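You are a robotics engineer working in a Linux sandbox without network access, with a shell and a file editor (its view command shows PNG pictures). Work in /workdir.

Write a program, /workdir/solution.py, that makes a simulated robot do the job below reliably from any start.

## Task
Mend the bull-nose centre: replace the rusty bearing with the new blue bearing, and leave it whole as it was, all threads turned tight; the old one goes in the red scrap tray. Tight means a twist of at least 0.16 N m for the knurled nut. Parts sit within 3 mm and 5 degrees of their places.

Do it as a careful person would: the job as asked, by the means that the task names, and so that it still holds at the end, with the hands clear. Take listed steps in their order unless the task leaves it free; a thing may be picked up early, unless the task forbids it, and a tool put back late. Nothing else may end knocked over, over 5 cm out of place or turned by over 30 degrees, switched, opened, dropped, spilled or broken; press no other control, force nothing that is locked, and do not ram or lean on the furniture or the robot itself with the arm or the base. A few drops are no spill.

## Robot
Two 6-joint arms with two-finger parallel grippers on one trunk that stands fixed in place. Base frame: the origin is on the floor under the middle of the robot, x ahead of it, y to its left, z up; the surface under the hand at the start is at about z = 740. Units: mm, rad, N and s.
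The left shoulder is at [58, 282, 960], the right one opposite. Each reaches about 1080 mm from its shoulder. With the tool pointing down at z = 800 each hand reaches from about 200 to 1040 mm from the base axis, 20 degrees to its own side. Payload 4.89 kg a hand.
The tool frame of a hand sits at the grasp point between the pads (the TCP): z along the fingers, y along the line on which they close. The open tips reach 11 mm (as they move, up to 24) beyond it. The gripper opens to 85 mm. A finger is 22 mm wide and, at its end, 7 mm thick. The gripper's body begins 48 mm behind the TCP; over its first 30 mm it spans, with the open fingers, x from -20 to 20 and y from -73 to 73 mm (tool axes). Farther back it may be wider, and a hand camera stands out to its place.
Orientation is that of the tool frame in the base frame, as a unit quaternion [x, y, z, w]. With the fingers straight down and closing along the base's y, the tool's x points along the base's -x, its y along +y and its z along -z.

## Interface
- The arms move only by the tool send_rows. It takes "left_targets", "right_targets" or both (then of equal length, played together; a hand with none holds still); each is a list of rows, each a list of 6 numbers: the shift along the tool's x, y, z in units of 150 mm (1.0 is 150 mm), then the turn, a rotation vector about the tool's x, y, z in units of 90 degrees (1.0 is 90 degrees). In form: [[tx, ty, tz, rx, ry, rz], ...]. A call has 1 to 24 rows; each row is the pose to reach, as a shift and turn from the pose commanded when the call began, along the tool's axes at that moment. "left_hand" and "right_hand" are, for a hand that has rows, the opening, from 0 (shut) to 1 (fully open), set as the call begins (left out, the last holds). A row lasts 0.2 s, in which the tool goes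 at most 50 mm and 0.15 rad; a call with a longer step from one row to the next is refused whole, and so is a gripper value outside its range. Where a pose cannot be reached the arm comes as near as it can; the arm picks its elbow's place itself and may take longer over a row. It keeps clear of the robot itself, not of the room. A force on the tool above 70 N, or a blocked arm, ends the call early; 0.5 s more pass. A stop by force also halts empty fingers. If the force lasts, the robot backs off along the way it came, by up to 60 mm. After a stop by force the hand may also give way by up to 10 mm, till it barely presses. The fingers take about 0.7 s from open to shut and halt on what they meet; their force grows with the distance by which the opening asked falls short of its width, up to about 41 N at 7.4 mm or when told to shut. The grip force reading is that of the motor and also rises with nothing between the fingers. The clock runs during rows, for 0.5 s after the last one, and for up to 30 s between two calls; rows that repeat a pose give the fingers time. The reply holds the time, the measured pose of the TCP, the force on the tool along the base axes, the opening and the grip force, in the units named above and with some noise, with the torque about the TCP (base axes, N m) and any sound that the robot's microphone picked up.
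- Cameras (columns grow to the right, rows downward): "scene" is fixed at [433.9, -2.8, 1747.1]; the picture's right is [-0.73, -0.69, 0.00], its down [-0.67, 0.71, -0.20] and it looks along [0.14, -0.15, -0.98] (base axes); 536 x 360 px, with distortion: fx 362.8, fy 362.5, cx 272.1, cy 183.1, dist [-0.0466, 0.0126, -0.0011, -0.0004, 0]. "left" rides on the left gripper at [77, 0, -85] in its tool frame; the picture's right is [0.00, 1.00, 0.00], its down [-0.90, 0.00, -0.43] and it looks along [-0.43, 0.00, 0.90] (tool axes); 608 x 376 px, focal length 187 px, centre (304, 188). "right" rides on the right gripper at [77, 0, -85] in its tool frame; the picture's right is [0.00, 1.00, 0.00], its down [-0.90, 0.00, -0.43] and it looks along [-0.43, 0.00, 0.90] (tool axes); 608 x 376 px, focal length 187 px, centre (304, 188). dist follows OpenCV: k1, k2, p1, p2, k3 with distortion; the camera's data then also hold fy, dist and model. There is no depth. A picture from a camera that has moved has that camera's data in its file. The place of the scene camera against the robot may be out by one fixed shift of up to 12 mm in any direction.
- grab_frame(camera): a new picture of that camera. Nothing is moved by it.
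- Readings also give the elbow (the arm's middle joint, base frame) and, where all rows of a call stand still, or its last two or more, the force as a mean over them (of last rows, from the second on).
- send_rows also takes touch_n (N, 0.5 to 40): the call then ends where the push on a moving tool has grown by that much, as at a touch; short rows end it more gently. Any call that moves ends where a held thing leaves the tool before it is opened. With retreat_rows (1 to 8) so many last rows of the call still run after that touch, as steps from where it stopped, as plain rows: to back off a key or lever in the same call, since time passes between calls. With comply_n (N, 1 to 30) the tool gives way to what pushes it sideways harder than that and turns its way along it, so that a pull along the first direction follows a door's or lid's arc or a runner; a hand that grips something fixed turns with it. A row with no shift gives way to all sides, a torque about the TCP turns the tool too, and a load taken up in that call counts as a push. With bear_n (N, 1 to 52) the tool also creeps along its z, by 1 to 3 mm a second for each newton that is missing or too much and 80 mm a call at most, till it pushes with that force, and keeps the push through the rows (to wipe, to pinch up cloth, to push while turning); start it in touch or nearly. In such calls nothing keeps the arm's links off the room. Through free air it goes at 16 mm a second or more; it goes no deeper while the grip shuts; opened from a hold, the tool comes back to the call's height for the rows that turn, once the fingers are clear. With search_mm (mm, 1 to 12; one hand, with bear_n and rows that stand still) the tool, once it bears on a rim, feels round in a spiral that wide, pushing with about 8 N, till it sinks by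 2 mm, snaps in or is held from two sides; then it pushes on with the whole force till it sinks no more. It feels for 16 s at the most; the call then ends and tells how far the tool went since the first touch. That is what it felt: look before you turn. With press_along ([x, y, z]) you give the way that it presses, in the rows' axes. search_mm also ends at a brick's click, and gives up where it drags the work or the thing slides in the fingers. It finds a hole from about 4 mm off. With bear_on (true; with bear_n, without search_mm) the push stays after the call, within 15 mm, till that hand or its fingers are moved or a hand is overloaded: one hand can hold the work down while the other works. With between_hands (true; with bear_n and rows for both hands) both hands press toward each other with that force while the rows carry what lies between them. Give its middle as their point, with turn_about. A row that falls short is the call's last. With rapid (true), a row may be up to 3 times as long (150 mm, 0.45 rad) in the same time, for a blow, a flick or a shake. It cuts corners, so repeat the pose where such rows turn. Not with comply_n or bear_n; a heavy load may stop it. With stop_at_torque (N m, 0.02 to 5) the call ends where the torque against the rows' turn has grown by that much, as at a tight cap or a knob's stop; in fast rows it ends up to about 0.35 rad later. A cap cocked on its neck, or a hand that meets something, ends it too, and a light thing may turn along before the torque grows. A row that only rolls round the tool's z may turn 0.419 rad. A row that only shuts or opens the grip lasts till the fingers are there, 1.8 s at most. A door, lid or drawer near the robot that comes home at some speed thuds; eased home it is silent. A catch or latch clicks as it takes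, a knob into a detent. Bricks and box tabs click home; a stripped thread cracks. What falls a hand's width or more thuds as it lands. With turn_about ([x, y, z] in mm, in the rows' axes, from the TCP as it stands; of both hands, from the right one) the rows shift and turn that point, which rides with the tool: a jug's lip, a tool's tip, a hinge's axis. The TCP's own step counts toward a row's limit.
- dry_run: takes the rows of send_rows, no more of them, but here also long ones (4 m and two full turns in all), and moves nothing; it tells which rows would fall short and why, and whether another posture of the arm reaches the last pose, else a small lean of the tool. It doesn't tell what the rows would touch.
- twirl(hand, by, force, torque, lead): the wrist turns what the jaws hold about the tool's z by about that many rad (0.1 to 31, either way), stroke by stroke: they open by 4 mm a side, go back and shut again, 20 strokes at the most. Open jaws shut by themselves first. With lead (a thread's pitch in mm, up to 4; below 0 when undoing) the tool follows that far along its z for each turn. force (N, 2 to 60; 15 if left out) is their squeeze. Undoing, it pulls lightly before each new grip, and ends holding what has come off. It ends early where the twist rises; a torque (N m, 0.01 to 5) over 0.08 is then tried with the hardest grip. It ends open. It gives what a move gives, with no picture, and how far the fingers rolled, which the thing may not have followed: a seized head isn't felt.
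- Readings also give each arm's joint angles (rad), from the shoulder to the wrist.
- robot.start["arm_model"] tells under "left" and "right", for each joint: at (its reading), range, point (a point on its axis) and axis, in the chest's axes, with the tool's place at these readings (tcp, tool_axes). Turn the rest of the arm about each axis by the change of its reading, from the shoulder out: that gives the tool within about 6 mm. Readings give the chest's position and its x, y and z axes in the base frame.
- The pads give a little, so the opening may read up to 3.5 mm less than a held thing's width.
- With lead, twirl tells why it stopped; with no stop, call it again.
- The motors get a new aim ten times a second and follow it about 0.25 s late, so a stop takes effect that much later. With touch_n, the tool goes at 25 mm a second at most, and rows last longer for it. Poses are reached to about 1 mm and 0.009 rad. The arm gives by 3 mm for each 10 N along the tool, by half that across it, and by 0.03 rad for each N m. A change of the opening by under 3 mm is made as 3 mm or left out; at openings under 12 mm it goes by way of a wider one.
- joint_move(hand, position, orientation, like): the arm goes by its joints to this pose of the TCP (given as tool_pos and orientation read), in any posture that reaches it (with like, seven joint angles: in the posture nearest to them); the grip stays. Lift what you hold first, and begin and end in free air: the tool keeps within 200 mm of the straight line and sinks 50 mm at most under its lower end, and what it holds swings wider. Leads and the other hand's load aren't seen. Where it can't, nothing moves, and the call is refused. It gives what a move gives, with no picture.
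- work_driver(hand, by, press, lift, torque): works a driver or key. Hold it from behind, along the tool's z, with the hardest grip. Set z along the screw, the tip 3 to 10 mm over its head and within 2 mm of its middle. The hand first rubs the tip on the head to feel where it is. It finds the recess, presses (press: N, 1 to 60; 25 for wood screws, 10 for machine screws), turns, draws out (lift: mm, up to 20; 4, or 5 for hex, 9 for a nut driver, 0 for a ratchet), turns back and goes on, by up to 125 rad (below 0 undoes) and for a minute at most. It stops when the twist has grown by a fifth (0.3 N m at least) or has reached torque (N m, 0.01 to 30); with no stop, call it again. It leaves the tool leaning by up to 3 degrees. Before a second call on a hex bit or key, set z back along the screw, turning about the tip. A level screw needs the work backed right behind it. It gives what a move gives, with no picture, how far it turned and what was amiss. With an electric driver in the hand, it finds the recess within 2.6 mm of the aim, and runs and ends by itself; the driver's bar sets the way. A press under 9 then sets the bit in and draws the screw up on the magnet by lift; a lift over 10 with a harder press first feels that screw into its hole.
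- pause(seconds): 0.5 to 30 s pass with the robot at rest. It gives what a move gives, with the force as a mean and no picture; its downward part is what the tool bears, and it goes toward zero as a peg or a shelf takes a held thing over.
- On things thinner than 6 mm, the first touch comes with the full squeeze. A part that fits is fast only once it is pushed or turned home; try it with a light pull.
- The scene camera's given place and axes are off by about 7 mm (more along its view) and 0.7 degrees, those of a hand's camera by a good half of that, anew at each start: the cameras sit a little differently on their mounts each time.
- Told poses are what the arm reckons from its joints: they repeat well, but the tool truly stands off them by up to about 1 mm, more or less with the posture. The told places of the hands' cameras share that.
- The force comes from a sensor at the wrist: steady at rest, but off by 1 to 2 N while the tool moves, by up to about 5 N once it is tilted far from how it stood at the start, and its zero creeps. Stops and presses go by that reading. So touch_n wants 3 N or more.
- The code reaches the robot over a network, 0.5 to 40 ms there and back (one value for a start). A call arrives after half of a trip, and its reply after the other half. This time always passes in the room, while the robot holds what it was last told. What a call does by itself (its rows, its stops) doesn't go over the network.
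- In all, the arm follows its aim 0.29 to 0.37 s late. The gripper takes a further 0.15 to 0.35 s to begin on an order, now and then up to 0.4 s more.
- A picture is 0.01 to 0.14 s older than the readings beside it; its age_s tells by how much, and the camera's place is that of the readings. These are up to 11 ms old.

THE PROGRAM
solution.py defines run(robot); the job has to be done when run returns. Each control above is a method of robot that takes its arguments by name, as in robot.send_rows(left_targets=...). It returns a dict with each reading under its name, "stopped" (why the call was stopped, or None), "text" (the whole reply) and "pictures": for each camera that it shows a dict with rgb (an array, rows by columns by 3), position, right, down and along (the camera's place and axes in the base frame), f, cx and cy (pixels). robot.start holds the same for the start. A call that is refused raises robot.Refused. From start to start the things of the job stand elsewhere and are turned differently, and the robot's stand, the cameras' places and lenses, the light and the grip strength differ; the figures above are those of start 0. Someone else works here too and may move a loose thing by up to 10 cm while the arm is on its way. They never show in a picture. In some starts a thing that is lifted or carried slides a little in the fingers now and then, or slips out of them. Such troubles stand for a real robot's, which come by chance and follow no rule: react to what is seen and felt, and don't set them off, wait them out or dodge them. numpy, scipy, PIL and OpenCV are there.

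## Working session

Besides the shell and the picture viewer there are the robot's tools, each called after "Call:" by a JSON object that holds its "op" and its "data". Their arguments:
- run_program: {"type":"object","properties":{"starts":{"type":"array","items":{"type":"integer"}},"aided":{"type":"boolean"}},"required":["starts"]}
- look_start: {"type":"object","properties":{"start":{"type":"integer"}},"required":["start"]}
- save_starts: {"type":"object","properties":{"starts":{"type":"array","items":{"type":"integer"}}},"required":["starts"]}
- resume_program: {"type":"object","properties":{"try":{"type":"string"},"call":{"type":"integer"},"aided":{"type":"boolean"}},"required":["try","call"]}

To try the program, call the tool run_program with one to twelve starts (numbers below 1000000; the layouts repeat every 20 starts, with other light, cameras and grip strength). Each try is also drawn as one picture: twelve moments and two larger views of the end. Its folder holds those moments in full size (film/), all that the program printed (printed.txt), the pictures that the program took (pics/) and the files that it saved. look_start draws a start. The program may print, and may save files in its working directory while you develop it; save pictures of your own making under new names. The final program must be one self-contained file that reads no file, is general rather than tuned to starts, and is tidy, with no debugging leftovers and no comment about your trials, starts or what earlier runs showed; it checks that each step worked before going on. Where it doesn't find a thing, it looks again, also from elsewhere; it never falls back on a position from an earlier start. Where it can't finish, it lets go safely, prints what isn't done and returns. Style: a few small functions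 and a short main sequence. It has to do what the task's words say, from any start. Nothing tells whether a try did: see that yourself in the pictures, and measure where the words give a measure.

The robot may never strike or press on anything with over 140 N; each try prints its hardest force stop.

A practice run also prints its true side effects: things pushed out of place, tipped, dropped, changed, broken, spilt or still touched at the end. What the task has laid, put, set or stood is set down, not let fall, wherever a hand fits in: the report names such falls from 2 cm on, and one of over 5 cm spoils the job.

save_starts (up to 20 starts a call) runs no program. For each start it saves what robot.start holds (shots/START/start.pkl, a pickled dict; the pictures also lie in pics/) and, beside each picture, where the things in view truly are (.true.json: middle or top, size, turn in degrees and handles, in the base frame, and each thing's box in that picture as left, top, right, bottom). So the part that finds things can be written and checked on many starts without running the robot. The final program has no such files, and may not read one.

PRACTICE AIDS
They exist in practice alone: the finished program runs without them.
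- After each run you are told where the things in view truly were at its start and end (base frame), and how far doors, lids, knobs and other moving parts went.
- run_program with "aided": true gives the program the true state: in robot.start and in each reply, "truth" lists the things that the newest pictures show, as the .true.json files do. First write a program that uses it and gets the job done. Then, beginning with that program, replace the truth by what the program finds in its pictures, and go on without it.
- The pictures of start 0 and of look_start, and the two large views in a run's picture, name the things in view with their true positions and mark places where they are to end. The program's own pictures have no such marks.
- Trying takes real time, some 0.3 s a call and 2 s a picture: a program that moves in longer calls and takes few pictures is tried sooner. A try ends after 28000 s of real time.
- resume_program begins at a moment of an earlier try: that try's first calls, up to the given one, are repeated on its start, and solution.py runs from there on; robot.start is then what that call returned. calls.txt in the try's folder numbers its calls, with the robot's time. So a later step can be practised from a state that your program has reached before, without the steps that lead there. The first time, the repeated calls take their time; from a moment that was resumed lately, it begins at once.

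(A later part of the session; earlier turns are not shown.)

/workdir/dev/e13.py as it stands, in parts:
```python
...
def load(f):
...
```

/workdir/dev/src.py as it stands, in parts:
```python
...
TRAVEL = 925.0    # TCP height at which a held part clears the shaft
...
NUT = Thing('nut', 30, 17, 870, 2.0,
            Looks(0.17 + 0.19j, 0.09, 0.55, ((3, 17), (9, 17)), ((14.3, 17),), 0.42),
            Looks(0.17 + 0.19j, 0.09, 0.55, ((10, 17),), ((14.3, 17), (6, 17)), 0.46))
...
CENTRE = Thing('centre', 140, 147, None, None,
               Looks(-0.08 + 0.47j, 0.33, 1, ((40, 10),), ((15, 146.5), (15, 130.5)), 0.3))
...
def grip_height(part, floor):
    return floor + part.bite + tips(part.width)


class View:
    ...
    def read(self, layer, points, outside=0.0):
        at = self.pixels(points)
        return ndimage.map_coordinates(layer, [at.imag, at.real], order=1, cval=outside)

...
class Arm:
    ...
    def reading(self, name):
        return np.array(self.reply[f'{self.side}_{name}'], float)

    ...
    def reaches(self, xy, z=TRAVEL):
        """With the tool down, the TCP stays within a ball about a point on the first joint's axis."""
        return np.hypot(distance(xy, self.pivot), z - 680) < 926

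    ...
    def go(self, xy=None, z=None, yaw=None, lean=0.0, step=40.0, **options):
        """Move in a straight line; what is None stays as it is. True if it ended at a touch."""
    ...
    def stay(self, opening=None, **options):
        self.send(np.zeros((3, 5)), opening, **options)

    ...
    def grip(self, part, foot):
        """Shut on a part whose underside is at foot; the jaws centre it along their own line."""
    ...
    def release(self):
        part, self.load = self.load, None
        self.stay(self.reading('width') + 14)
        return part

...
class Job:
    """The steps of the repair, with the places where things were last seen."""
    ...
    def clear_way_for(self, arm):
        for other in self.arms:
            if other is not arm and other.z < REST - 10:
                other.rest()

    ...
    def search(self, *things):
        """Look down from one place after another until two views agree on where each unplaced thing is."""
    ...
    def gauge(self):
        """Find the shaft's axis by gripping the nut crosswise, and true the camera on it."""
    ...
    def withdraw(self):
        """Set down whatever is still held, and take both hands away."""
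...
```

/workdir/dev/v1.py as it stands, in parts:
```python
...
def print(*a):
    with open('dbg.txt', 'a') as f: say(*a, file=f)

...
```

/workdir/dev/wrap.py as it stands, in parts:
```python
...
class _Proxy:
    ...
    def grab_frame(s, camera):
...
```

View /workdir/runs/045_start124/film.png

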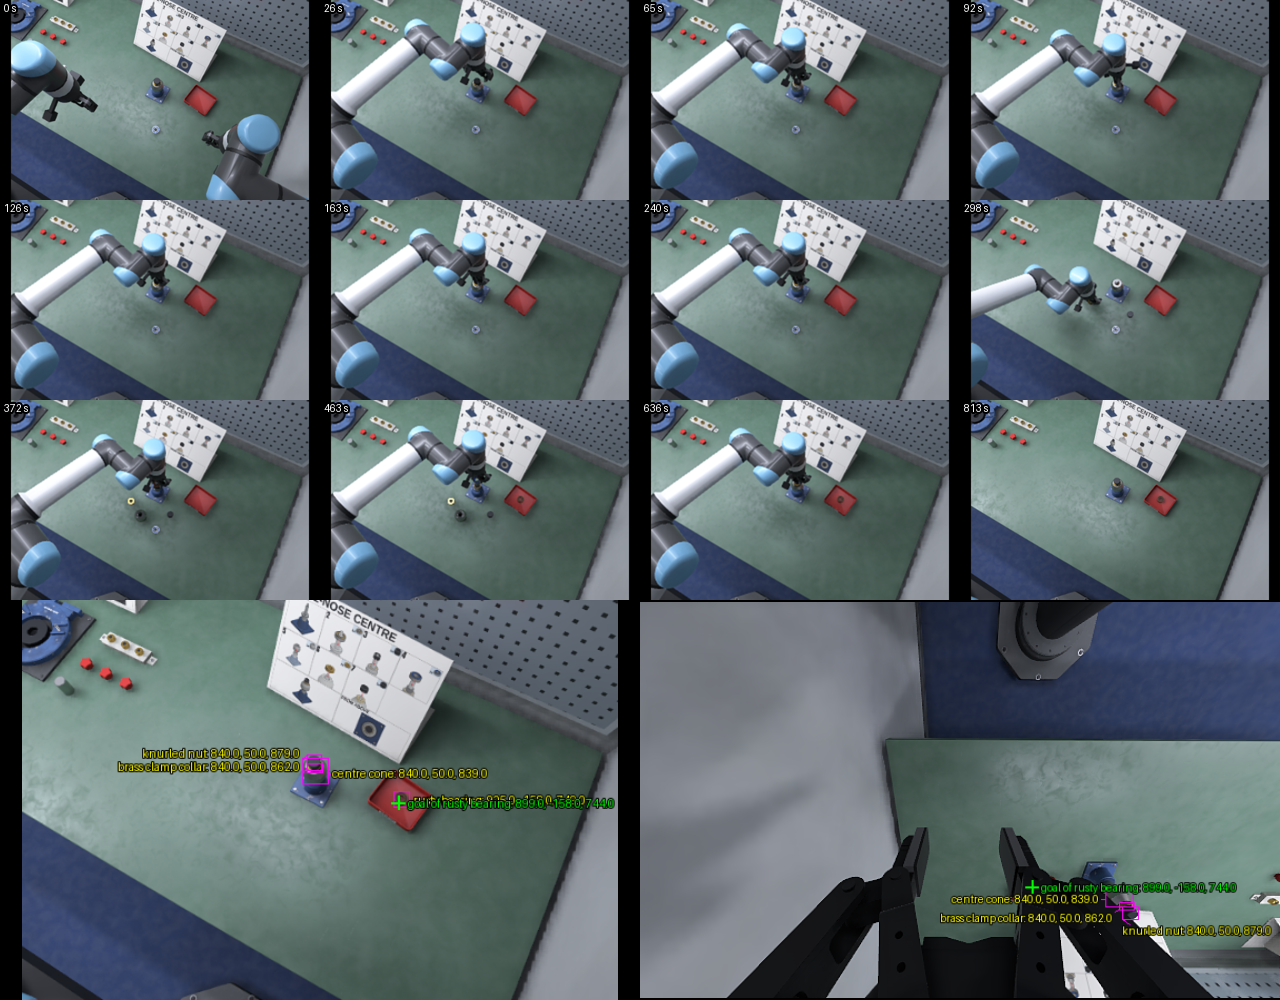

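View /workdir/runs/045_start126/film.png

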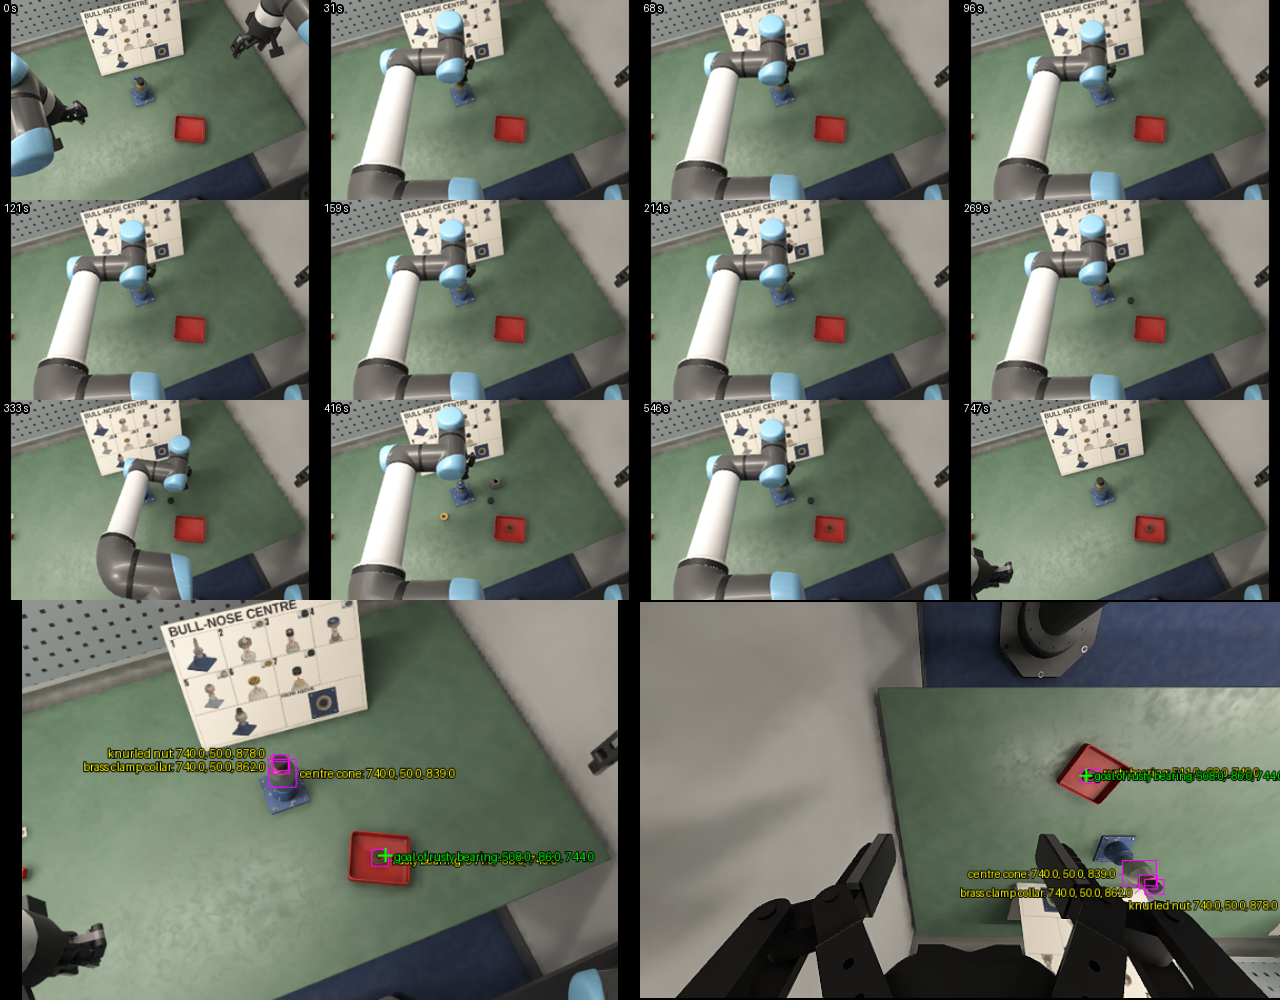

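View /workdir/runs/045_start121/film.png

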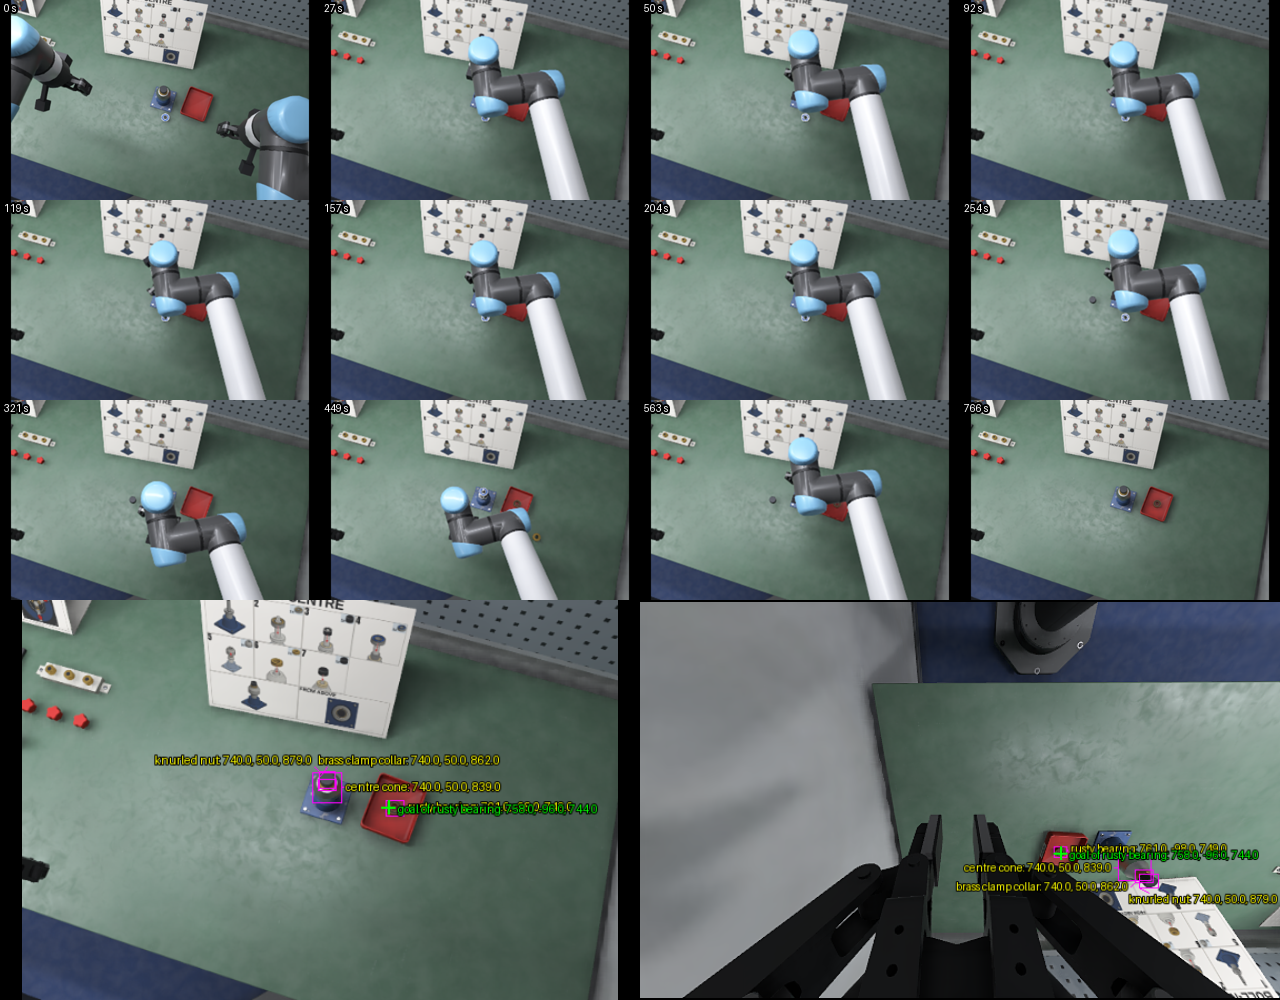

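```bash
cd /workdir; ls runs/045_start121 runs/045_start121/film; head -c 1500 runs/045_start121/calls.txt; echo; tail -n 30 runs/045_start126/calls.txt | cut -c1-220; cat dev/t2.py
```

```text
runs/045_start121:
calls.txt
film
film.png
pics
printed.txt
solution.py

runs/045_start121/film:
00_0s.png
01_27s.png
02_50s.png
03_92s.png
04_119s.png
05_157s.png
06_204s.png
07_254s.png
08_321s.png
09_449s.png
10_563s.png
11_766s.png
1 1.3 s send_rows
2 3.6 s send_rows
3 4.8 s send_rows
4 6.3 s send_rows
5 6.3 s grab_frame
6 9.7 s send_rows
7 11.0 s send_rows
8 11.0 s grab_frame
9 13.7 s send_rows
10 13.7 s grab_frame
11 16.2 s send_rows
12 19.9 s send_rows
13 19.9 s grab_frame
14 23.5 s send_rows
15 26.9 s send_rows
16 27.0 s grab_frame
17 28.3 s send_rows
18 31.6 s send_rows
19 33.4 s send_rows
20 35.1 s send_rows
21 38.8 s send_rows
22 40.0 s send_rows
23 41.9 s send_rows
24 44.0 s send_rows
25 45.4 s send_rows
26 45.5 s grab_frame
27 46.8 s send_rows
28 48.1 s send_rows
29 49.8 s send_rows
30 53.8 s send_rows
31 57.2 s send_rows
32 58.5 s send_rows
33 60.4 s send_rows
34 61.8 s send_rows
35 66.3 s send_rows
36 68.2 s send_rows
37 73.2 s send_rows
38 78.3 s send_rows
39 79.6 s send_rows
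40 81.5 s send_rows
41 86.6 s send_rows
42 91.6 s send_rows
43 93.3 s send_rows
44 98.4 s send_rows
45 103.4 s send_rows
46 104.8 s send_rows
47 106.5 s send_rows
48 111.5 s send_rows
49 116.6 s send_rows
50 118.7 s send_rows
51 123.7 s send_rows
52 128.8 s send_rows
53 130.2 s send_rows
54 131.8 s send_rows
55 136.9 s send_rows
56 142.0 s send_rows
57 143.6 s send_rows
58 148.7 s send_rows
59 153.8 s send_rows
60 155.1 s send_rows
61 156.8 s send_rows
62 161.8 s send_rows
63 166.9 s send_rows
64 168.6 s send_rows
65 173.7 s send_rows
66 178.7 s send_rows
67 180.1 s send_rows
68 181.9 s send_rows
69 187.0 s send_rows
70 192.0 s send_rows
71 193.7 s send_rows
72 198.8 s send_rows
73 203.8 s send_rows
74 205.1 s send_rows
234 551.4 s send_rows
235 553.0 s send_rows
236 553.0 s grab_frame
237 554.5 s send_rows
238 555.8 s send_rows
239 559.0 s send_rows
240 560.7 s send_rows
241 563.2 s send_rows
242 565.1 s send_rows
243 567.6 s send_rows
244 568.9 s send_rows
245 571.7 s send_rows
246 576.0 s send_rows
247 578.5 s send_rows
248 580.3 s send_rows
249 581.6 s send_rows
250 648.5 s twirl
251 723.4 s twirl
252 724.9 s send_rows
253 726.4 s send_rows
254 728.1 s send_rows
255 732.1 s send_rows
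256 735.8 s send_rows
257 737.0 s send_rows
258 738.3 s send_rows
259 739.6 s send_rows
260 740.9 s send_rows
261 742.2 s send_rows
262 745.9 s send_rows
263 747.1 s send_rows

def run(robot):
    robot.start['pictures'] = {s: robot.grab_frame(camera=s)['pictures'][s] for s in ('left', 'right')}
    job = Job(robot); job.search(CENTRE)
    job.fitter = arm = max(job.arms, key=lambda a: a.reaches(job.axis, TRAVEL + 45))
    job.clear_way_for(arm); job.gauge()
    def nut():
        t = [t for t in robot.grab_frame(camera=arm.side)['truth'] if t['name'] == 'knurled nut']
        return t[0] if t else {}
    y0 = nut().get('yaw'); out = []
    arm.go(job.axis, grip_height(NUT, NUT.seat), 0, step=5)
    arm.grip(NUT, np.append(job.axis, NUT.seat))
    base = arm.reading('moment')[2]; j0 = arm.reading('joint angles')[6]
    for _ in range(14):
        arm.go(yaw=arm.yaw + SIGN * 0.02)
        t = nut()
        out.append(f"{arm.reading('moment')[2] - base:.2f}@{t.get('yaw', np.nan) - y0:.0f}")
        if abs(t.get('yaw', y0) - y0) > 2: break
        if abs(arm.reading('moment')[2] - base) > 0.5: break
    print('twist@nut angle', *out)
    arm.release(); job.withdraw()
SIGN = -1
```

```bash
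cd /workdir; cat dev/src.py dev/t2.py > solution.py; python -c "import ast;ast.parse(open('solution.py').read())"; for s in 124 126 130 131; do tail -n1 runs/045_start$s/calls.txt; done
```

```text
295 812.9 s send_rows
263 747.1 s send_rows
292 781.7 s send_rows
264 751.8 s send_rows
```

Call:
{"op": "resume_program", "data": {"try": "runs/045_start124", "call": 295, "aided": true}}

```text
start 124: the program ran to its end; ended at 884 s after 44 calls; force stops 0; side effects: none; picture: runs/046_start124/film.png
truly, at the start (base frame, mm): blue bearing middle [664.0, -35.0, 745.0], turned -100.0 degrees; centre cone middle [840.0, 50.0, 839.0], turned -90.0 degrees; brass clamp collar middle [840.0, 50.0, 862.0], turned -90.0 degrees; knurled nut middle [840.0, 50.0, 878.0], turned -90.0 degrees; centre scrap top [899.0, -158.0, 744.0], turned -100.0 degrees; red scrap tray middle [899.0, -158.0, 752.0], turned -100.0 degrees
truly, at the end (base frame, mm): centre cone middle [840.0, 50.0, 839.0], turned -90.0 degrees; brass clamp collar middle [840.0, 50.0, 862.0], turned -90.0 degrees; knurled nut middle [840.0, 50.0, 879.0], turned 29.0 degrees; rusty bearing middle [905.0, -158.0, 749.0], turned -90.0 degrees; centre scrap top [899.0, -158.0, 744.0], turned -100.0 degrees
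twist@nut angle 0.24@-1 0.24@-2 0.26@-3
```

Call:
{"op": "resume_program", "data": {"try": "runs/045_start126", "call": 263, "aided": true}}

```text
start 126: the program ran to its end; ended at 822 s after 62 calls; force stops 0; side effects: none; picture: runs/047_start126/film.png
truly, at the start (base frame, mm): blue bearing middle [828.0, 51.0, 745.0], turned -160.0 degrees; centre cone middle [740.0, 50.0, 839.0], turned -90.0 degrees; brass clamp collar middle [740.0, 50.0, 862.0], turned -90.0 degrees; knurled nut middle [740.0, 50.0, 878.0], turned -90.0 degrees; centre scrap top [508.0, -86.0, 744.0], turned 64.0 degrees; red scrap tray middle [508.0, -86.0, 752.0], turned 64.0 degrees
truly, at the end (base frame, mm): centre cone middle [740.0, 50.0, 839.0], turned -90.0 degrees; brass clamp collar middle [740.0, 50.0, 862.0], turned -90.0 degrees; knurled nut middle [740.0, 50.0, 878.0], turned 24.0 degrees; rusty bearing middle [511.0, -88.0, 749.0], turned -90.0 degrees; centre scrap top [508.0, -86.0, 744.0], turned 64.0 degrees
twist@nut angle 0.44@0 0.40@0 0.38@0 0.37@0 0.29@0 0.30@0 0.25@0 0.24@0 0.20@0 0.14@0 0.15@0 0.05@0 0.11@0 0.07@0
```

Call:
{"op": "resume_program", "data": {"try": "runs/045_start130", "call": 292, "aided": true}}

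```text
start 130: the program ran to its end; ended at 841 s after 40 calls; force stops 0; side effects: none; picture: runs/048_start130/film.png
truly, at the start (base frame, mm): blue bearing middle [860.0, 37.0, 745.0], turned -100.0 degrees; centre cone middle [740.0, 0.0, 839.0], turned -90.0 degrees; brass clamp collar middle [740.0, 0.0, 862.0], turned -90.0 degrees; knurled nut middle [740.0, 0.0, 878.0], turned -90.0 degrees; centre scrap top [673.0, -161.0, 744.0], turned -124.0 degrees; red scrap tray middle [673.0, -161.0, 752.0], turned -124.0 degrees
truly, at the end (base frame, mm): centre cone middle [740.0, 0.0, 839.0], turned -90.0 degrees; brass clamp collar middle [740.0, 0.0, 862.0], turned -90.0 degrees; knurled nut middle [740.0, 0.0, 879.0], turned -19.0 degrees; rusty bearing middle [678.0, -161.0, 749.0], turned -90.0 degrees; centre scrap top [673.0, -161.0, 744.0], turned -124.0 degrees
twist@nut angle 0.26@-1 0.30@-2 0.27@-3
```

```bash
cd /workdir; cat > dev/t3.py <<'EOF'

def run(robot):
    robot.start['pictures'] = {s: robot.grab_frame(camera=s)['pictures'][s] for s in ('left', 'right')}
    job = Job(robot); job.search(CENTRE)
    job.fitter = arm = max(job.arms, key=lambda a: a.reaches(job.axis, TRAVEL + 45))
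    job.clear_way_for(arm); job.gauge()
    def nut():
        t = [t for t in robot.grab_frame(camera=arm.side)['truth'] if t['name'] == 'knurled nut']
        return t[0] if t else {}
    y0 = nut().get('yaw'); print('nut', nut())
    arm.go(job.axis, grip_height(NUT, NUT.seat), 0, step=5)
    arm.stay()
    base = arm.reading('moment')[2]
    arm.grip(NUT, np.append(job.axis, NUT.seat))
    arm.stay()
    print('after grip', round(arm.reading('moment')[2] - base, 2), 'width', arm.reading('width'), 'force', arm.reading('finger_force'))
    for sign, n in ((-1, 3), (1, 40)):
        out = []
        for _ in range(n):
            arm.go(yaw=arm.yaw + sign * 0.01)
            t = nut()
            out.append(f"{arm.reading('moment')[2] - base:.2f}@{t.get('yaw', np.nan) - y0:.0f}")
            if abs(t.get('yaw', y0) - y0) > 4: break
        print('tighten' if sign < 0 else 'undo', 'twist@nut angle', *out)
    arm.release(); job.withdraw()
EOF
cat dev/src.py dev/t3.py > solution.py
```

```text
(no output)
```

Call:
{"op": "resume_program", "data": {"try": "runs/045_start126", "call": 263, "aided": true}}

```text
start 126: the program ran to its end; ended at 846 s after 99 calls; force stops 0; side effects: none; picture: runs/049_start126/film.png
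truly, at the start (base frame, mm): blue bearing middle [828.0, 51.0, 745.0], turned -160.0 degrees; centre cone middle [740.0, 50.0, 839.0], turned -90.0 degrees; brass clamp collar middle [740.0, 50.0, 862.0], turned -90.0 degrees; knurled nut middle [740.0, 50.0, 878.0], turned -90.0 degrees; centre scrap top [508.0, -86.0, 744.0], turned 64.0 degrees; red scrap tray middle [508.0, -86.0, 752.0], turned 64.0 degrees
truly, at the end (base frame, mm): centre cone middle [740.0, 50.0, 839.0], turned -90.0 degrees; brass clamp collar middle [740.0, 50.0, 862.0], turned -90.0 degrees; knurled nut middle [740.0, 50.0, 879.0], turned 28.0 degrees; rusty bearing middle [511.0, -88.0, 749.0], turned -90.0 degrees; centre scrap top [508.0, -86.0, 744.0], turned 64.0 degrees
nut {'name': 'knurled nut', 'centre': [740.0, 50.0, 878.0], 'size': [30.0, 30.0, 17.0], 'yaw': 24.0, 'tilt': 0, 'foot_top_z': [870.0, 887.0]}
after grip 0.0 width 29.5 force 43.4
tighten twist@nut angle 0.26@0 0.44@0 0.42@0
undo twist@nut angle 0.02@0 -0.22@0 -0.19@0 -0.17@0 -0.18@0 -0.15@0 -0.15@0 -0.13@0 -0.12@0 -0.11@0 -0.01@0 -0.01@0 0.00@0 -0.02@0 -0.08@0 -0.10@0 -0.16@0 -0.24@0 -0.22@0 -0.29@1 -0.26@1 -0.30@2 -0.29@2 -0.29@3 -0.29@3 -0.31@4 -0.30@4 -0.30@5
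```

```bash
cd /workdir; cp dev/src.py solution.py; cmp solution.py runs/045_start121/solution.py && echo same-as-tried
```

```text
same-as-tried
```

Call:
{"op": "run_program", "data": {"starts": [133,134,135,136,137,138,139,140,731904,286113,504866,97259]}}

```text
start 133: the program ran to its end; ended at 848 s after 311 calls; force stops 0; side effects: none; picture: runs/050_start133/film.png
truly, at the start (base frame, mm): blue bearing middle [598.0, -44.0, 745.0], turned 16.0 degrees; centre cone middle [740.0, 50.0, 839.0], turned -90.0 degrees; brass clamp collar middle [740.0, 50.0, 862.0], turned -90.0 degrees; knurled nut middle [740.0, 50.0, 878.0], turned -90.0 degrees; centre scrap top [682.0, -180.0, 744.0], turned -90.0 degrees; red scrap tray middle [682.0, -180.0, 752.0], turned -90.0 degrees
truly, at the end (base frame, mm): blue bearing middle [740.0, 50.0, 849.0], turned 16.0 degrees; centre cone middle [740.0, 50.0, 839.0], turned -90.0 degrees; brass clamp collar middle [740.0, 50.0, 862.0], turned -90.0 degrees; knurled nut middle [740.0, 50.0, 879.0], turned -22.0 degrees; rusty bearing middle [687.0, -180.0, 749.0], turned -90.0 degrees; centre scrap top [682.0, -180.0, 744.0], turned -90.0 degrees
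Trying again: the blue bearing is not down on its seat.
Trying again: the blue bearing is not down on its seat.
Done: the blue bearing is in, the nut is tight and the rusty bearing is in the tray.

start 134: the program ran to its end; ended at 552 s after 255 calls; force stops 0; side effects: centre cone on the floor; picture: runs/050_start134/film.png
truly, at the start (base frame, mm): blue bearing middle [670.0, -86.0, 745.0], turned -108.0 degrees; centre cone middle [840.0, 50.0, 839.0], turned -90.0 degrees; brass clamp collar middle [840.0, 50.0, 862.0], turned -90.0 degrees; knurled nut middle [840.0, 50.0, 878.0], turned -90.0 degrees; centre scrap top [882.0, -168.0, 744.0], turned -70.0 degrees
truly, at the end (base frame, mm): thrust bearing middle [840.0, 50.0, 824.0], turned -90.0 degrees; blue bearing middle [840.0, 50.0, 849.0], turned -108.0 degrees; brass clamp collar middle [776.0, -70.0, 747.0], turned -90.0 degrees; knurled nut middle [712.0, 6.0, 748.0], turned 65.0 degrees; rusty bearing middle [886.0, -171.0, 749.0], turned -78.0 degrees; centre scrap top [882.0, -168.0, 744.0], turned -70.0 degrees
Trying again: the cone slipped out of the hand.
Trying again: the cone is not where it was.
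Stopped: cannot find the cone. Not done: fit the cone, fit the collar, fit the nut

start 135: the program ran to its end; ended at 860 s after 322 calls; force stops 0; side effects: none; picture: runs/050_start135/film.png
truly, at the start (base frame, mm): blue bearing middle [488.0, -1.0, 745.0], turned 103.0 degrees; centre cone middle [640.0, 50.0, 839.0], turned -90.0 degrees; brass clamp collar middle [640.0, 50.0, 862.0], turned -90.0 degrees; knurled nut middle [640.0, 50.0, 878.0], turned -90.0 degrees; centre scrap top [527.0, -236.0, 744.0], turned -77.0 degrees; red scrap tray middle [527.0, -236.0, 752.0], turned -77.0 degrees; leaflet middle [911.0, 9.0, 873.0], turned -102.0 degrees
truly, at the end (base frame, mm): centre cone middle [640.0, 50.0, 839.0], turned -90.0 degrees; brass clamp collar middle [640.0, 50.0, 862.0], turned -90.0 degrees; knurled nut middle [640.0, 50.0, 879.0], turned 151.0 degrees; rusty bearing middle [537.0, -246.0, 749.0], turned -93.0 degrees; centre scrap top [534.0, -245.0, 744.0], turned -80.0 degrees; red scrap tray middle [534.0, -245.0, 752.0], turned -80.0 degrees
Trying again: the nut slipped out of the hand.
Trying again: the fingers missed the nut.
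Trying again: the nut lay upside down.
Done: the blue bearing is in, the nut is tight and the rusty bearing is in the tray.

start 136: the program ran to its end; ended at 742 s after 260 calls; force stops 0; side effects: none; picture: runs/050_start136/film.png
truly, at the start (base frame, mm): blue bearing middle [806.0, -147.0, 745.0], turned 138.0 degrees; centre cone middle [740.0, -50.0, 839.0], turned -90.0 degrees; brass clamp collar middle [740.0, -50.0, 862.0], turned -90.0 degrees; knurled nut middle [740.0, -50.0, 878.0], turned -90.0 degrees; centre scrap top [866.0, -284.0, 744.0], turned -91.0 degrees
truly, at the end (base frame, mm): blue bearing middle [740.0, -50.0, 849.0], turned 137.0 degrees; centre cone middle [740.0, -50.0, 839.0], turned -90.0 degrees; brass clamp collar middle [740.0, -50.0, 862.0], turned -90.0 degrees; knurled nut middle [740.0, -50.0, 879.0], turned -14.0 degrees; rusty bearing middle [871.0, -286.0, 749.0], turned -90.0 degrees; centre scrap top [866.0, -284.0, 744.0], turned -91.0 degrees
Done: the blue bearing is in, the nut is tight and the rusty bearing is in the tray.

start 137: the program ran to its end; ended at 785 s after 300 calls; force stops 0; side effects: none; picture: runs/050_start137/film.png
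truly, at the start (base frame, mm): blue bearing middle [720.0, -87.0, 745.0], turned 97.0 degrees; centre cone middle [640.0, 50.0, 839.0], turned -90.0 degrees; brass clamp collar middle [640.0, 50.0, 862.0], turned -90.0 degrees; knurled nut middle [640.0, 50.0, 878.0], turned -90.0 degrees; centre scrap top [515.0, -154.0, 744.0], turned -100.0 degrees; red scrap tray middle [515.0, -154.0, 752.0], turned -100.0 degrees
truly, at the end (base frame, mm): blue bearing middle [640.0, 50.0, 849.0], turned 101.0 degrees; centre cone middle [640.0, 50.0, 839.0], turned -92.0 degrees; brass clamp collar middle [640.0, 50.0, 862.0], turned -83.0 degrees; knurled nut middle [640.0, 50.0, 879.0], turned -23.0 degrees; rusty bearing middle [522.0, -155.0, 749.0], turned -91.0 degrees; centre scrap top [515.0, -154.0, 744.0], turned -100.0 degrees
Trying again: the cone slipped out of the hand.
Trying again: the blue bearing is no longer there.
Done: the blue bearing is in, the nut is tight and the rusty bearing is in the tray.

start 138: the program ran to its end; ended at 726 s after 262 calls; force stops 0; side effects: none; picture: runs/050_start138/film.png
truly, at the start (base frame, mm): blue bearing middle [766.0, 0.0, 745.0], turned -65.0 degrees; centre cone middle [640.0, 0.0, 839.0], turned -90.0 degrees; brass clamp collar middle [640.0, 0.0, 862.0], turned -90.0 degrees; knurled nut middle [640.0, 0.0, 878.0], turned -90.0 degrees; centre scrap top [644.0, -251.0, 744.0], turned -123.0 degrees; red scrap tray middle [644.0, -251.0, 752.0], turned -123.0 degrees; leaflet middle [943.0, 1.0, 873.0], turned -90.0 degrees
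truly, at the end (base frame, mm): blue bearing middle [640.0, 0.0, 849.0], turned -40.0 degrees; centre cone middle [640.0, 0.0, 839.0], turned -90.0 degrees; brass clamp collar middle [640.0, 0.0, 862.0], turned -90.0 degrees; knurled nut middle [640.0, 0.0, 879.0], turned -20.0 degrees; rusty bearing middle [646.0, -251.0, 749.0], turned -90.0 degrees; centre scrap top [644.0, -251.0, 744.0], turned -123.0 degrees
Done: the blue bearing is in, the nut is tight and the rusty bearing is in the tray.

start 139: the program ran to its end; ended at 754 s after 266 calls; force stops 0; side effects: none; picture: runs/050_start139/film.png
truly, at the start (base frame, mm): blue bearing middle [573.0, -85.0, 745.0], turned 152.0 degrees; centre cone middle [640.0, 50.0, 839.0], turned -90.0 degrees; brass clamp collar middle [640.0, 50.0, 862.0], turned -90.0 degrees; knurled nut middle [640.0, 50.0, 878.0], turned -90.0 degrees; centre scrap top [679.0, -280.0, 744.0], turned -91.0 degrees; red scrap tray middle [679.0, -280.0, 752.0], turned -91.0 degrees; leaflet middle [836.0, 79.0, 873.0], turned -86.0 degrees
truly, at the end (base frame, mm): blue bearing middle [640.0, 50.0, 849.0], turned 152.0 degrees; centre cone middle [640.0, 50.0, 839.0], turned -90.0 degrees; brass clamp collar middle [640.0, 50.0, 862.0], turned -90.0 degrees; knurled nut middle [640.0, 50.0, 879.0], turned -25.0 degrees; rusty bearing middle [684.0, -281.0, 749.0], turned -90.0 degrees; centre scrap top [679.0, -280.0, 744.0], turned -91.0 degrees
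Done: the blue bearing is in, the nut is tight and the rusty bearing is in the tray.

start 140: the program ran to its end; ended at 735 s after 271 calls; force stops 0; side effects: none; picture: runs/050_start140/film.png
truly, at the start (base frame, mm): blue bearing middle [525.0, 41.0, 745.0], turned -58.0 degrees; centre cone middle [640.0, 50.0, 839.0], turned -90.0 degrees; brass clamp collar middle [640.0, 50.0, 862.0], turned -90.0 degrees; knurled nut middle [640.0, 50.0, 878.0], turned -90.0 degrees; centre scrap top [667.0, -128.0, 744.0], turned 137.0 degrees; red scrap tray middle [667.0, -128.0, 752.0], turned 137.0 degrees
truly, at the end (base frame, mm): blue bearing middle [640.0, 50.0, 849.0], turned -59.0 degrees; centre cone middle [640.0, 50.0, 839.0], turned -90.0 degrees; brass clamp collar middle [640.0, 50.0, 862.0], turned -90.0 degrees; knurled nut middle [640.0, 50.0, 879.0], turned -30.0 degrees; rusty bearing middle [671.0, -130.0, 749.0], turned -90.0 degrees; centre scrap top [667.0, -128.0, 744.0], turned 137.0 degrees
Trying again: the nut slipped out of the hand.
Done: the blue bearing is in, the nut is tight and the rusty bearing is in the tray.

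start 731904: the program ran to its end; ended at 809 s after 311 calls; force stops 0; side effects: none; picture: runs/050_start731904/film.png
truly, at the start (base frame, mm): blue bearing middle [664.0, -35.0, 745.0], turned -100.0 degrees; centre cone middle [840.0, 50.0, 839.0], turned -90.0 degrees; brass clamp collar middle [840.0, 50.0, 862.0], turned -90.0 degrees; knurled nut middle [840.0, 50.0, 878.0], turned -90.0 degrees; centre scrap top [899.0, -159.0, 744.0], turned -100.0 degrees
truly, at the end (base frame, mm): centre cone middle [840.0, 50.0, 839.0], turned -86.0 degrees; brass clamp collar middle [840.0, 50.0, 862.0], turned -82.0 degrees; knurled nut middle [840.0, 50.0, 879.0], turned 21.0 degrees; rusty bearing middle [903.0, -160.0, 749.0], turned -90.0 degrees; centre scrap top [899.0, -159.0, 744.0], turned -100.0 degrees
Trying again: the collar is no longer there.
Done: the blue bearing is in, the nut is tight and the rusty bearing is in the tray.

start 286113: the program ran to its end; ended at 878 s after 344 calls; force stops 0; side effects: none; picture: runs/050_start286113/film.png
truly, at the start (base frame, mm): blue bearing middle [598.0, -44.0, 745.0], turned 16.0 degrees; centre cone middle [740.0, 50.0, 839.0], turned -90.0 degrees; brass clamp collar middle [740.0, 50.0, 862.0], turned -90.0 degrees; knurled nut middle [740.0, 50.0, 878.0], turned -90.0 degrees; centre scrap top [682.0, -180.0, 744.0], turned -90.0 degrees; red scrap tray middle [682.0, -180.0, 752.0], turned -90.0 degrees
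truly, at the end (base frame, mm): blue bearing middle [740.0, 50.0, 849.0], turned 16.0 degrees; centre cone middle [740.0, 50.0, 839.0], turned -90.0 degrees; brass clamp collar middle [740.0, 50.0, 862.0], turned -85.0 degrees; knurled nut middle [740.0, 50.0, 879.0], turned 134.0 degrees; rusty bearing middle [687.0, -181.0, 749.0], turned -90.0 degrees; centre scrap top [682.0, -180.0, 744.0], turned -90.0 degrees
Trying again: the collar slipped out of the hand.
Trying again: the blue bearing is no longer there.
Trying again: the nut slipped out of the hand.
Trying again: the nut slipped out of the hand.
Trying again: the nut is not where it was.
Done: the blue bearing is in, the nut is tight and the rusty bearing is in the tray.

start 504866: the program ran to its end; ended at 758 s after 272 calls; force stops 0; side effects: none; picture: runs/050_start504866/film.png
truly, at the start (base frame, mm): blue bearing middle [828.0, 51.0, 745.0], turned -160.0 degrees; centre cone middle [740.0, 50.0, 839.0], turned -90.0 degrees; brass clamp collar middle [740.0, 50.0, 862.0], turned -90.0 degrees; knurled nut middle [740.0, 50.0, 878.0], turned -90.0 degrees; centre scrap top [508.0, -86.0, 744.0], turned 64.0 degrees; red scrap tray middle [508.0, -86.0, 752.0], turned 64.0 degrees
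truly, at the end (base frame, mm): centre cone middle [739.0, 50.0, 839.0], turned -87.0 degrees; brass clamp collar middle [740.0, 50.0, 862.0], turned -81.0 degrees; knurled nut middle [740.0, 50.0, 879.0], turned 28.0 degrees; rusty bearing middle [512.0, -87.0, 749.0], turned -90.0 degrees; centre scrap top [508.0, -86.0, 744.0], turned 64.0 degrees
Trying again: the blue bearing is no longer there.
Done: the blue bearing is in, the nut is tight and the rusty bearing is in the tray.

start 97259: the program ran to its end; ended at 733 s after 269 calls; force stops 0; side effects: none; picture: runs/050_start97259/film.png
truly, at the start (base frame, mm): blue bearing middle [573.0, -85.0, 745.0], turned 152.0 degrees; centre cone middle [640.0, 50.0, 839.0], turned -90.0 degrees; brass clamp collar middle [640.0, 50.0, 862.0], turned -90.0 degrees; knurled nut middle [640.0, 50.0, 878.0], turned -90.0 degrees; centre scrap top [679.0, -280.0, 744.0], turned -91.0 degrees; red scrap tray middle [679.0, -280.0, 752.0], turned -91.0 degrees; leaflet middle [836.0, 78.0, 873.0], turned -86.0 degrees
truly, at the end (base frame, mm): blue bearing middle [640.0, 50.0, 849.0], turned 153.0 degrees; centre cone middle [640.0, 50.0, 839.0], turned -90.0 degrees; brass clamp collar middle [640.0, 50.0, 862.0], turned -90.0 degrees; knurled nut middle [640.0, 50.0, 879.0], turned -32.0 degrees; rusty bearing middle [683.0, -281.0, 749.0], turned -90.0 degrees; centre scrap top [679.0, -280.0, 744.0], turned -91.0 degrees
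Done: the blue bearing is in, the nut is tight and the rusty bearing is in the tray.
```

View /workdir/runs/050_start134/film.png

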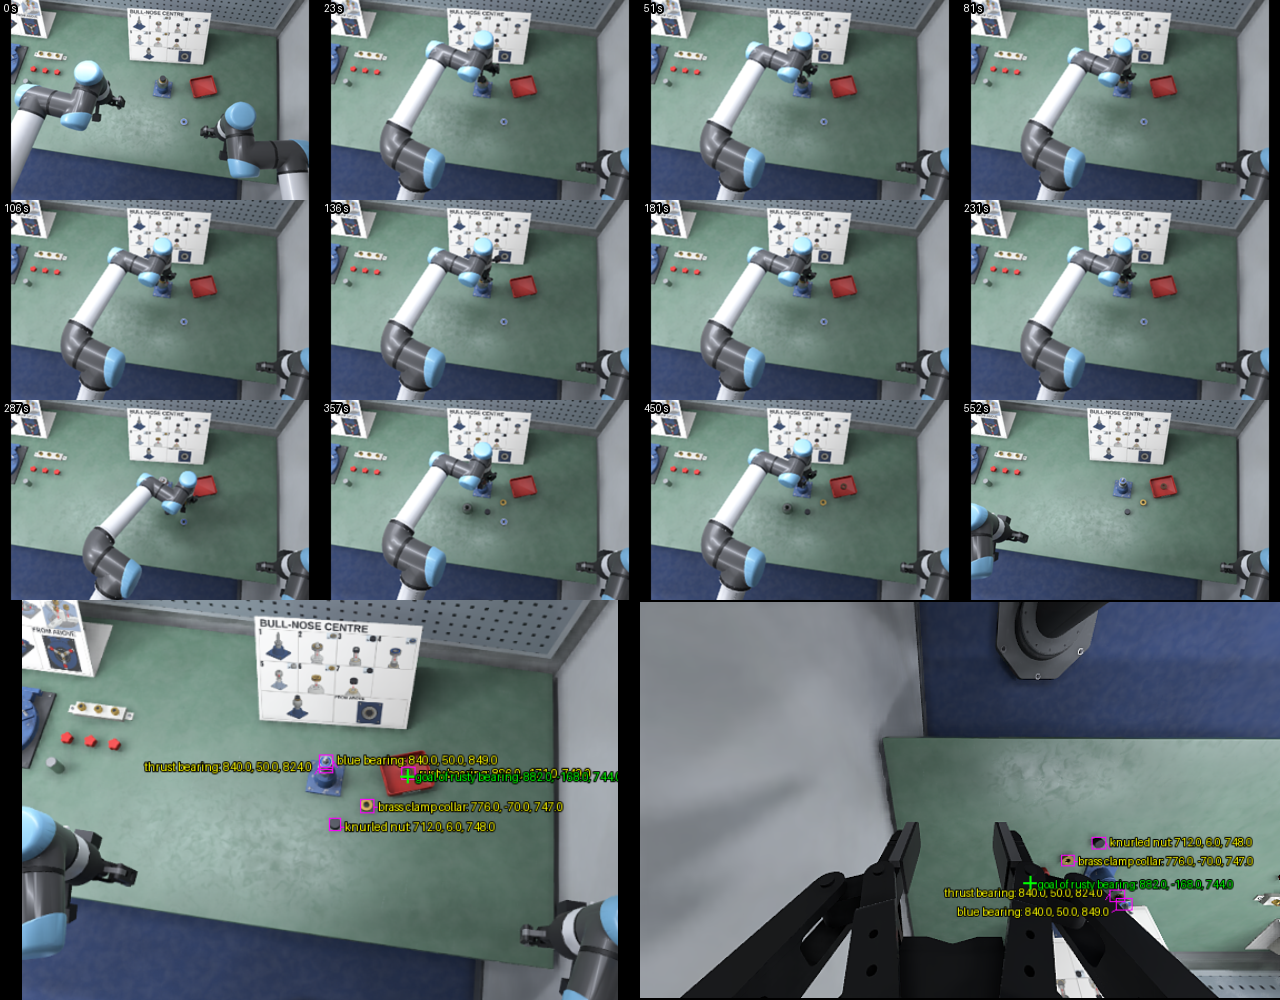

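```bash
cd /workdir; sed -n '180,255p' runs/050_start134/calls.txt | awk '{printf "%s:%s:%s  ", $1,$2,substr($4,1,4)}'; echo; ls runs/050_start134/pics | grep png | tr '\n' ' '; echo; cat dev/wrap.py; cat dev/build.sh; cat dev/summ.py
```

```text
180:415.1:send  181:418.9:send  182:420.2:send  183:424.2:send  184:425.4:send  185:425.4:grab  186:427.2:send  187:429.0:send  188:429.0:grab  189:430.4:send  190:431.6:send  191:434.6:send  192:436.4:send  193:438.9:send  194:441.1:send  195:442.3:send  196:444.8:send  197:446.0:send  198:450.2:send  199:454.4:send  200:456.0:send  201:457.7:send  202:458.9:send  203:460.5:send  204:464.9:send  205:469.4:send  206:473.4:send  207:474.6:send  208:475.8:send  209:477.7:send  210:477.7:grab  211:479.6:send  212:481.3:send  213:481.3:grab  214:482.6:send  215:483.9:send  216:488.3:send  217:490.8:send  218:493.2:send  219:495.1:send  220:497.0:send  221:498.8:send  222:498.8:grab  223:500.2:send  224:500.2:grab  225:503.0:send  226:503.0:grab  227:507.3:send  228:507.3:grab  229:510.0:send  230:510.0:grab  231:513.5:send  232:514.7:send  233:514.7:grab  234:517.6:send  235:517.6:grab  236:520.6:send  237:521.9:send  238:521.9:grab  239:525.6:send  240:526.8:send  241:526.8:grab  242:531.7:send  243:533.0:send  244:533.0:grab  245:535.9:send  246:537.1:send  247:537.1:grab  248:541.6:send  249:542.8:send  250:542.8:grab  251:544.8:send  252:546.1:send  253:547.3:send  254:550.9:send  255:552.2:send  
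000_left.png 000_right.png 000_scene.png 006_right.png 009_right.png 019_left.png 023_left.png 036_left.png 114_left.png 121_left.png 135_left.png 142_left.png 156_left.png 159_left.png 165_left.png 180_left.png 182_left.png 188_left.png 196_right.png 199_right.png 208_right.png 214_right.png 217_right.png 224_left.png 227_left.png 251_left.png 254_left.png 263_left.png 266_left.png 268_left.png 270_left.png 272_left.png 275_left.png 277_left.png 280_left.png 284_left.png 287_left.png 290_left.png 293_left.png 


# ---- development wrapper ----
import pickle as _pickle, sys as _sys, time as _time
_run = run
_BIAS = 0
def _dbg(*a):
    with open('dbg.txt', 'a') as f: print(*a, file=f)
class _Proxy:
    def __init__(s, robot):
        s.r, s.start, s.Refused, s.log, s.n, s.last, s.truth = robot, robot.start, robot.Refused, [], 0, robot.start, {}
    def where(s):
        f, names = _sys._getframe(2), []
        while f and f.f_code.co_name != 'run':
            if f.f_code.co_name not in ('send', 'go', '<genexpr>', 'move', '_find', '<lambda>', 'fit_', 'stay'): names.append(f.f_code.co_name)
            f = f.f_back
        return '/'.join(names[::-1])
    def note(s, tag, r, side, extra=''):
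        s.n += 1; s.last = r
        odd = [l[:260] for l in r['text'].split('\n') if not l.startswith(('time', 'left', 'right', 'chest')) and 'as much as was asked' not in l]
        _dbg(f"{s.n:3d} t={r['time']:.0f} {side[0]} {tag} {r[side+'_tool_pos']} F={r[side+'_contact_force']} w={r[side+'_width']}", 'TOUCH' if 'as much as was asked' in r['text'] else '', extra, odd or '')
    def send_rows(s, **k):
        r = s.r.send_rows(**k); side = 'left' if 'left_targets' in k else 'right'; wh = s.where(); s.note(wh, r, side, str(r[side + '_joint angles']) + str(r[side + '_elbow']) if 'face' in wh else ''); return r
    def joint_move(s, **k):
        r = s.r.joint_move(**k); s.note(s.where() + '/JM', r, k['hand'], str(r[k['hand'] + '_joint angles'])); return r
    def twirl(s, **k):
        r = s.r.twirl(**k); s.note(s.where(), r, k['hand']); return r
    def __getattr__(s, name):
        def call(**k):
            r = getattr(s.r, name)(**k); s.n += 1; _dbg(s.n, name, r['text'][:300].replace('\n', ' | ')); return r
        return call
    def grab_frame(s, camera):
        r = s.r.grab_frame(camera=camera); s.n += 1
        s.log.append(dict(n=s.n, tag=s.where(), pic=r['pictures'][camera], truth=r.get('truth'), pos=s.last.get(camera + '_tool_pos'), quat=s.last.get(camera + '_orientation')))
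        for t in r.get('truth') or []:
            if 'centre' in t:
                old = s.truth.get(t['name'])
                if old is None or distance(old['centre'], t['centre']) > 2 or abs(old['tilt'] - t['tilt']) > 2: _dbg('      TRUTH', t['name'], t['centre'], 'tilt', t['tilt'])
                s.truth[t['name']] = t
        return r
def run(robot):
    p = _Proxy(robot)
    find = View.find
    def _find(v, thing, around, span, floor=TABLE):
        xy = find(v, thing, around, span, floor)
        sc = '' if xy is None or not thing.looks.edges else '%.2f' % v.outline(thing.looks.edges, np.array([[*xy, floor]]))[0]
        _dbg(f'      FIND {p.n} {thing.name} span {span}:', None if xy is None else xy.round(1), sc)
        return xy
    View.find = _find
    grip = Arm.grip
    Arm.grip = lambda a, part, foot: (grip(a, part, foot), _dbg(f'      GRIP {part.name} foot {a.load_foot.round(1)} yaw {a.yaw:.2f}'))[0]
    fit = Job.fit
    def fit_(j, a):
        a.load_foot = a.load_foot + [_BIAS * (1 if p.n % 2 else -1), 0, 0]
        _dbg(f'      FIT {a.load.name} aim', (j.axis - down(0).apply(a.load_foot)[:2]).round(1).tolist(), 'seat %.1f' % (a.load.seat + 8 * (a.load is NUT) + a.load_foot[2])); return fit(j, a)
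    Job.fit = fit_
    init = Trouble.__init__
    Trouble.__init__ = lambda e, m: (_dbg('!!!', type(e).__name__, m), init(e, m))[1]
    try: _run(p)
    finally:
        View.find = find
        _pickle.dump(p.log, open('log.pkl', 'wb'))
cd /workdir; cat dev/src.py dev/wrap.py > solution.py; python -c "import solution"
import sys,glob,re,numpy as np
for f in sorted(glob.glob(f'/workdir/runs/{sys.argv[1]}*/dbg.txt')):
    L=open(f).read().split('\n'); out=[]; fits=[]; cur=None; low={}
    for i,l in enumerate(L):
        m=re.match(r'\s*(\d+) t=(\d+) (\w) (\S+) \[(.*?)\] F=\[(.*?)\] w=(\S+)(.*)',l)
        if l.startswith('!!!'): out.append(f'{last[1]} {last[4]} {l[:200]}')
        if 'TRUTH' in l and int(l.split()[-1])>3: out.append(f'{last[1]} {l.strip()}')
        if 'FIT' in l:
            q=re.match(r'\s*FIT (.*) aim \[(.*)\] seat (.*)',l); cur=dict(name=q[1][:4],aim=np.array(q[2].split(','),float),seat=float(q[3]),st=[]); fits.append(cur)
        q=re.match(r'\s*FIND \d+ (.*) span (\d+): \[.*\] (\d\.\d+)',l)
        if q: low[q[1][:4]]=min(low.get(q[1][:4],1),float(q[3]))
        if m:
            last=m; p=np.array(m[5].split(','),float); F=np.array(m[6].split(','),float)
            if m[4]=='fit/feel' and 'TOUCH' in m[8]: cur['st'].append(round(float(p[2]-cur['seat']),1)); cur['err']=(p[:2]-cur['aim']).round(1)
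            if np.abs(F).max()>9: out.append('FORCE '+l[:120])
            if "['" in m[8] and 'fingers rolled' not in m[8] and 'since the first' not in m[8]: out.append(l[:75]+' '+m[8][:70])
            if m[4].startswith('gauge'): side=m[3]
    print(f.split('/')[-2],side,' '.join(f"{c['name']}{c.get('err')}{c['st']}" for c in fits),'' if len(sys.argv)<3 else low)
    for o in out[:14]: print('     ',o)
```

```bash
cd /workdir; python - <<'EOF'
from PIL import Image
n=['251','254','263','266','268','270']
im=Image.new('RGB',(608*2,376*3))
for i,k in enumerate(n): im.paste(Image.open(f'runs/050_start134/pics/{k}_left.png'),(608*(i%2),376*(i//2)))
im.save('dev/v134.png')
EOF
python - <<'EOF'
import json
for k in ['251','254','263','266','268','270']:
    d=json.load(open(f'/workdir/runs/050_start134/pics/{k}_left.json')); print(k,d.get('position'))
EOF
```

```text
251 [637.0, 115.5, 1008.3]
254 [635.8, 113.9, 913.1]
263 [636.9, 113.4, 1009.0]
266 [637.0, 113.6, 1008.7]
268 [672.5, 49.5, 1008.3]
270 [673.1, 179.4, 1008.7]
```

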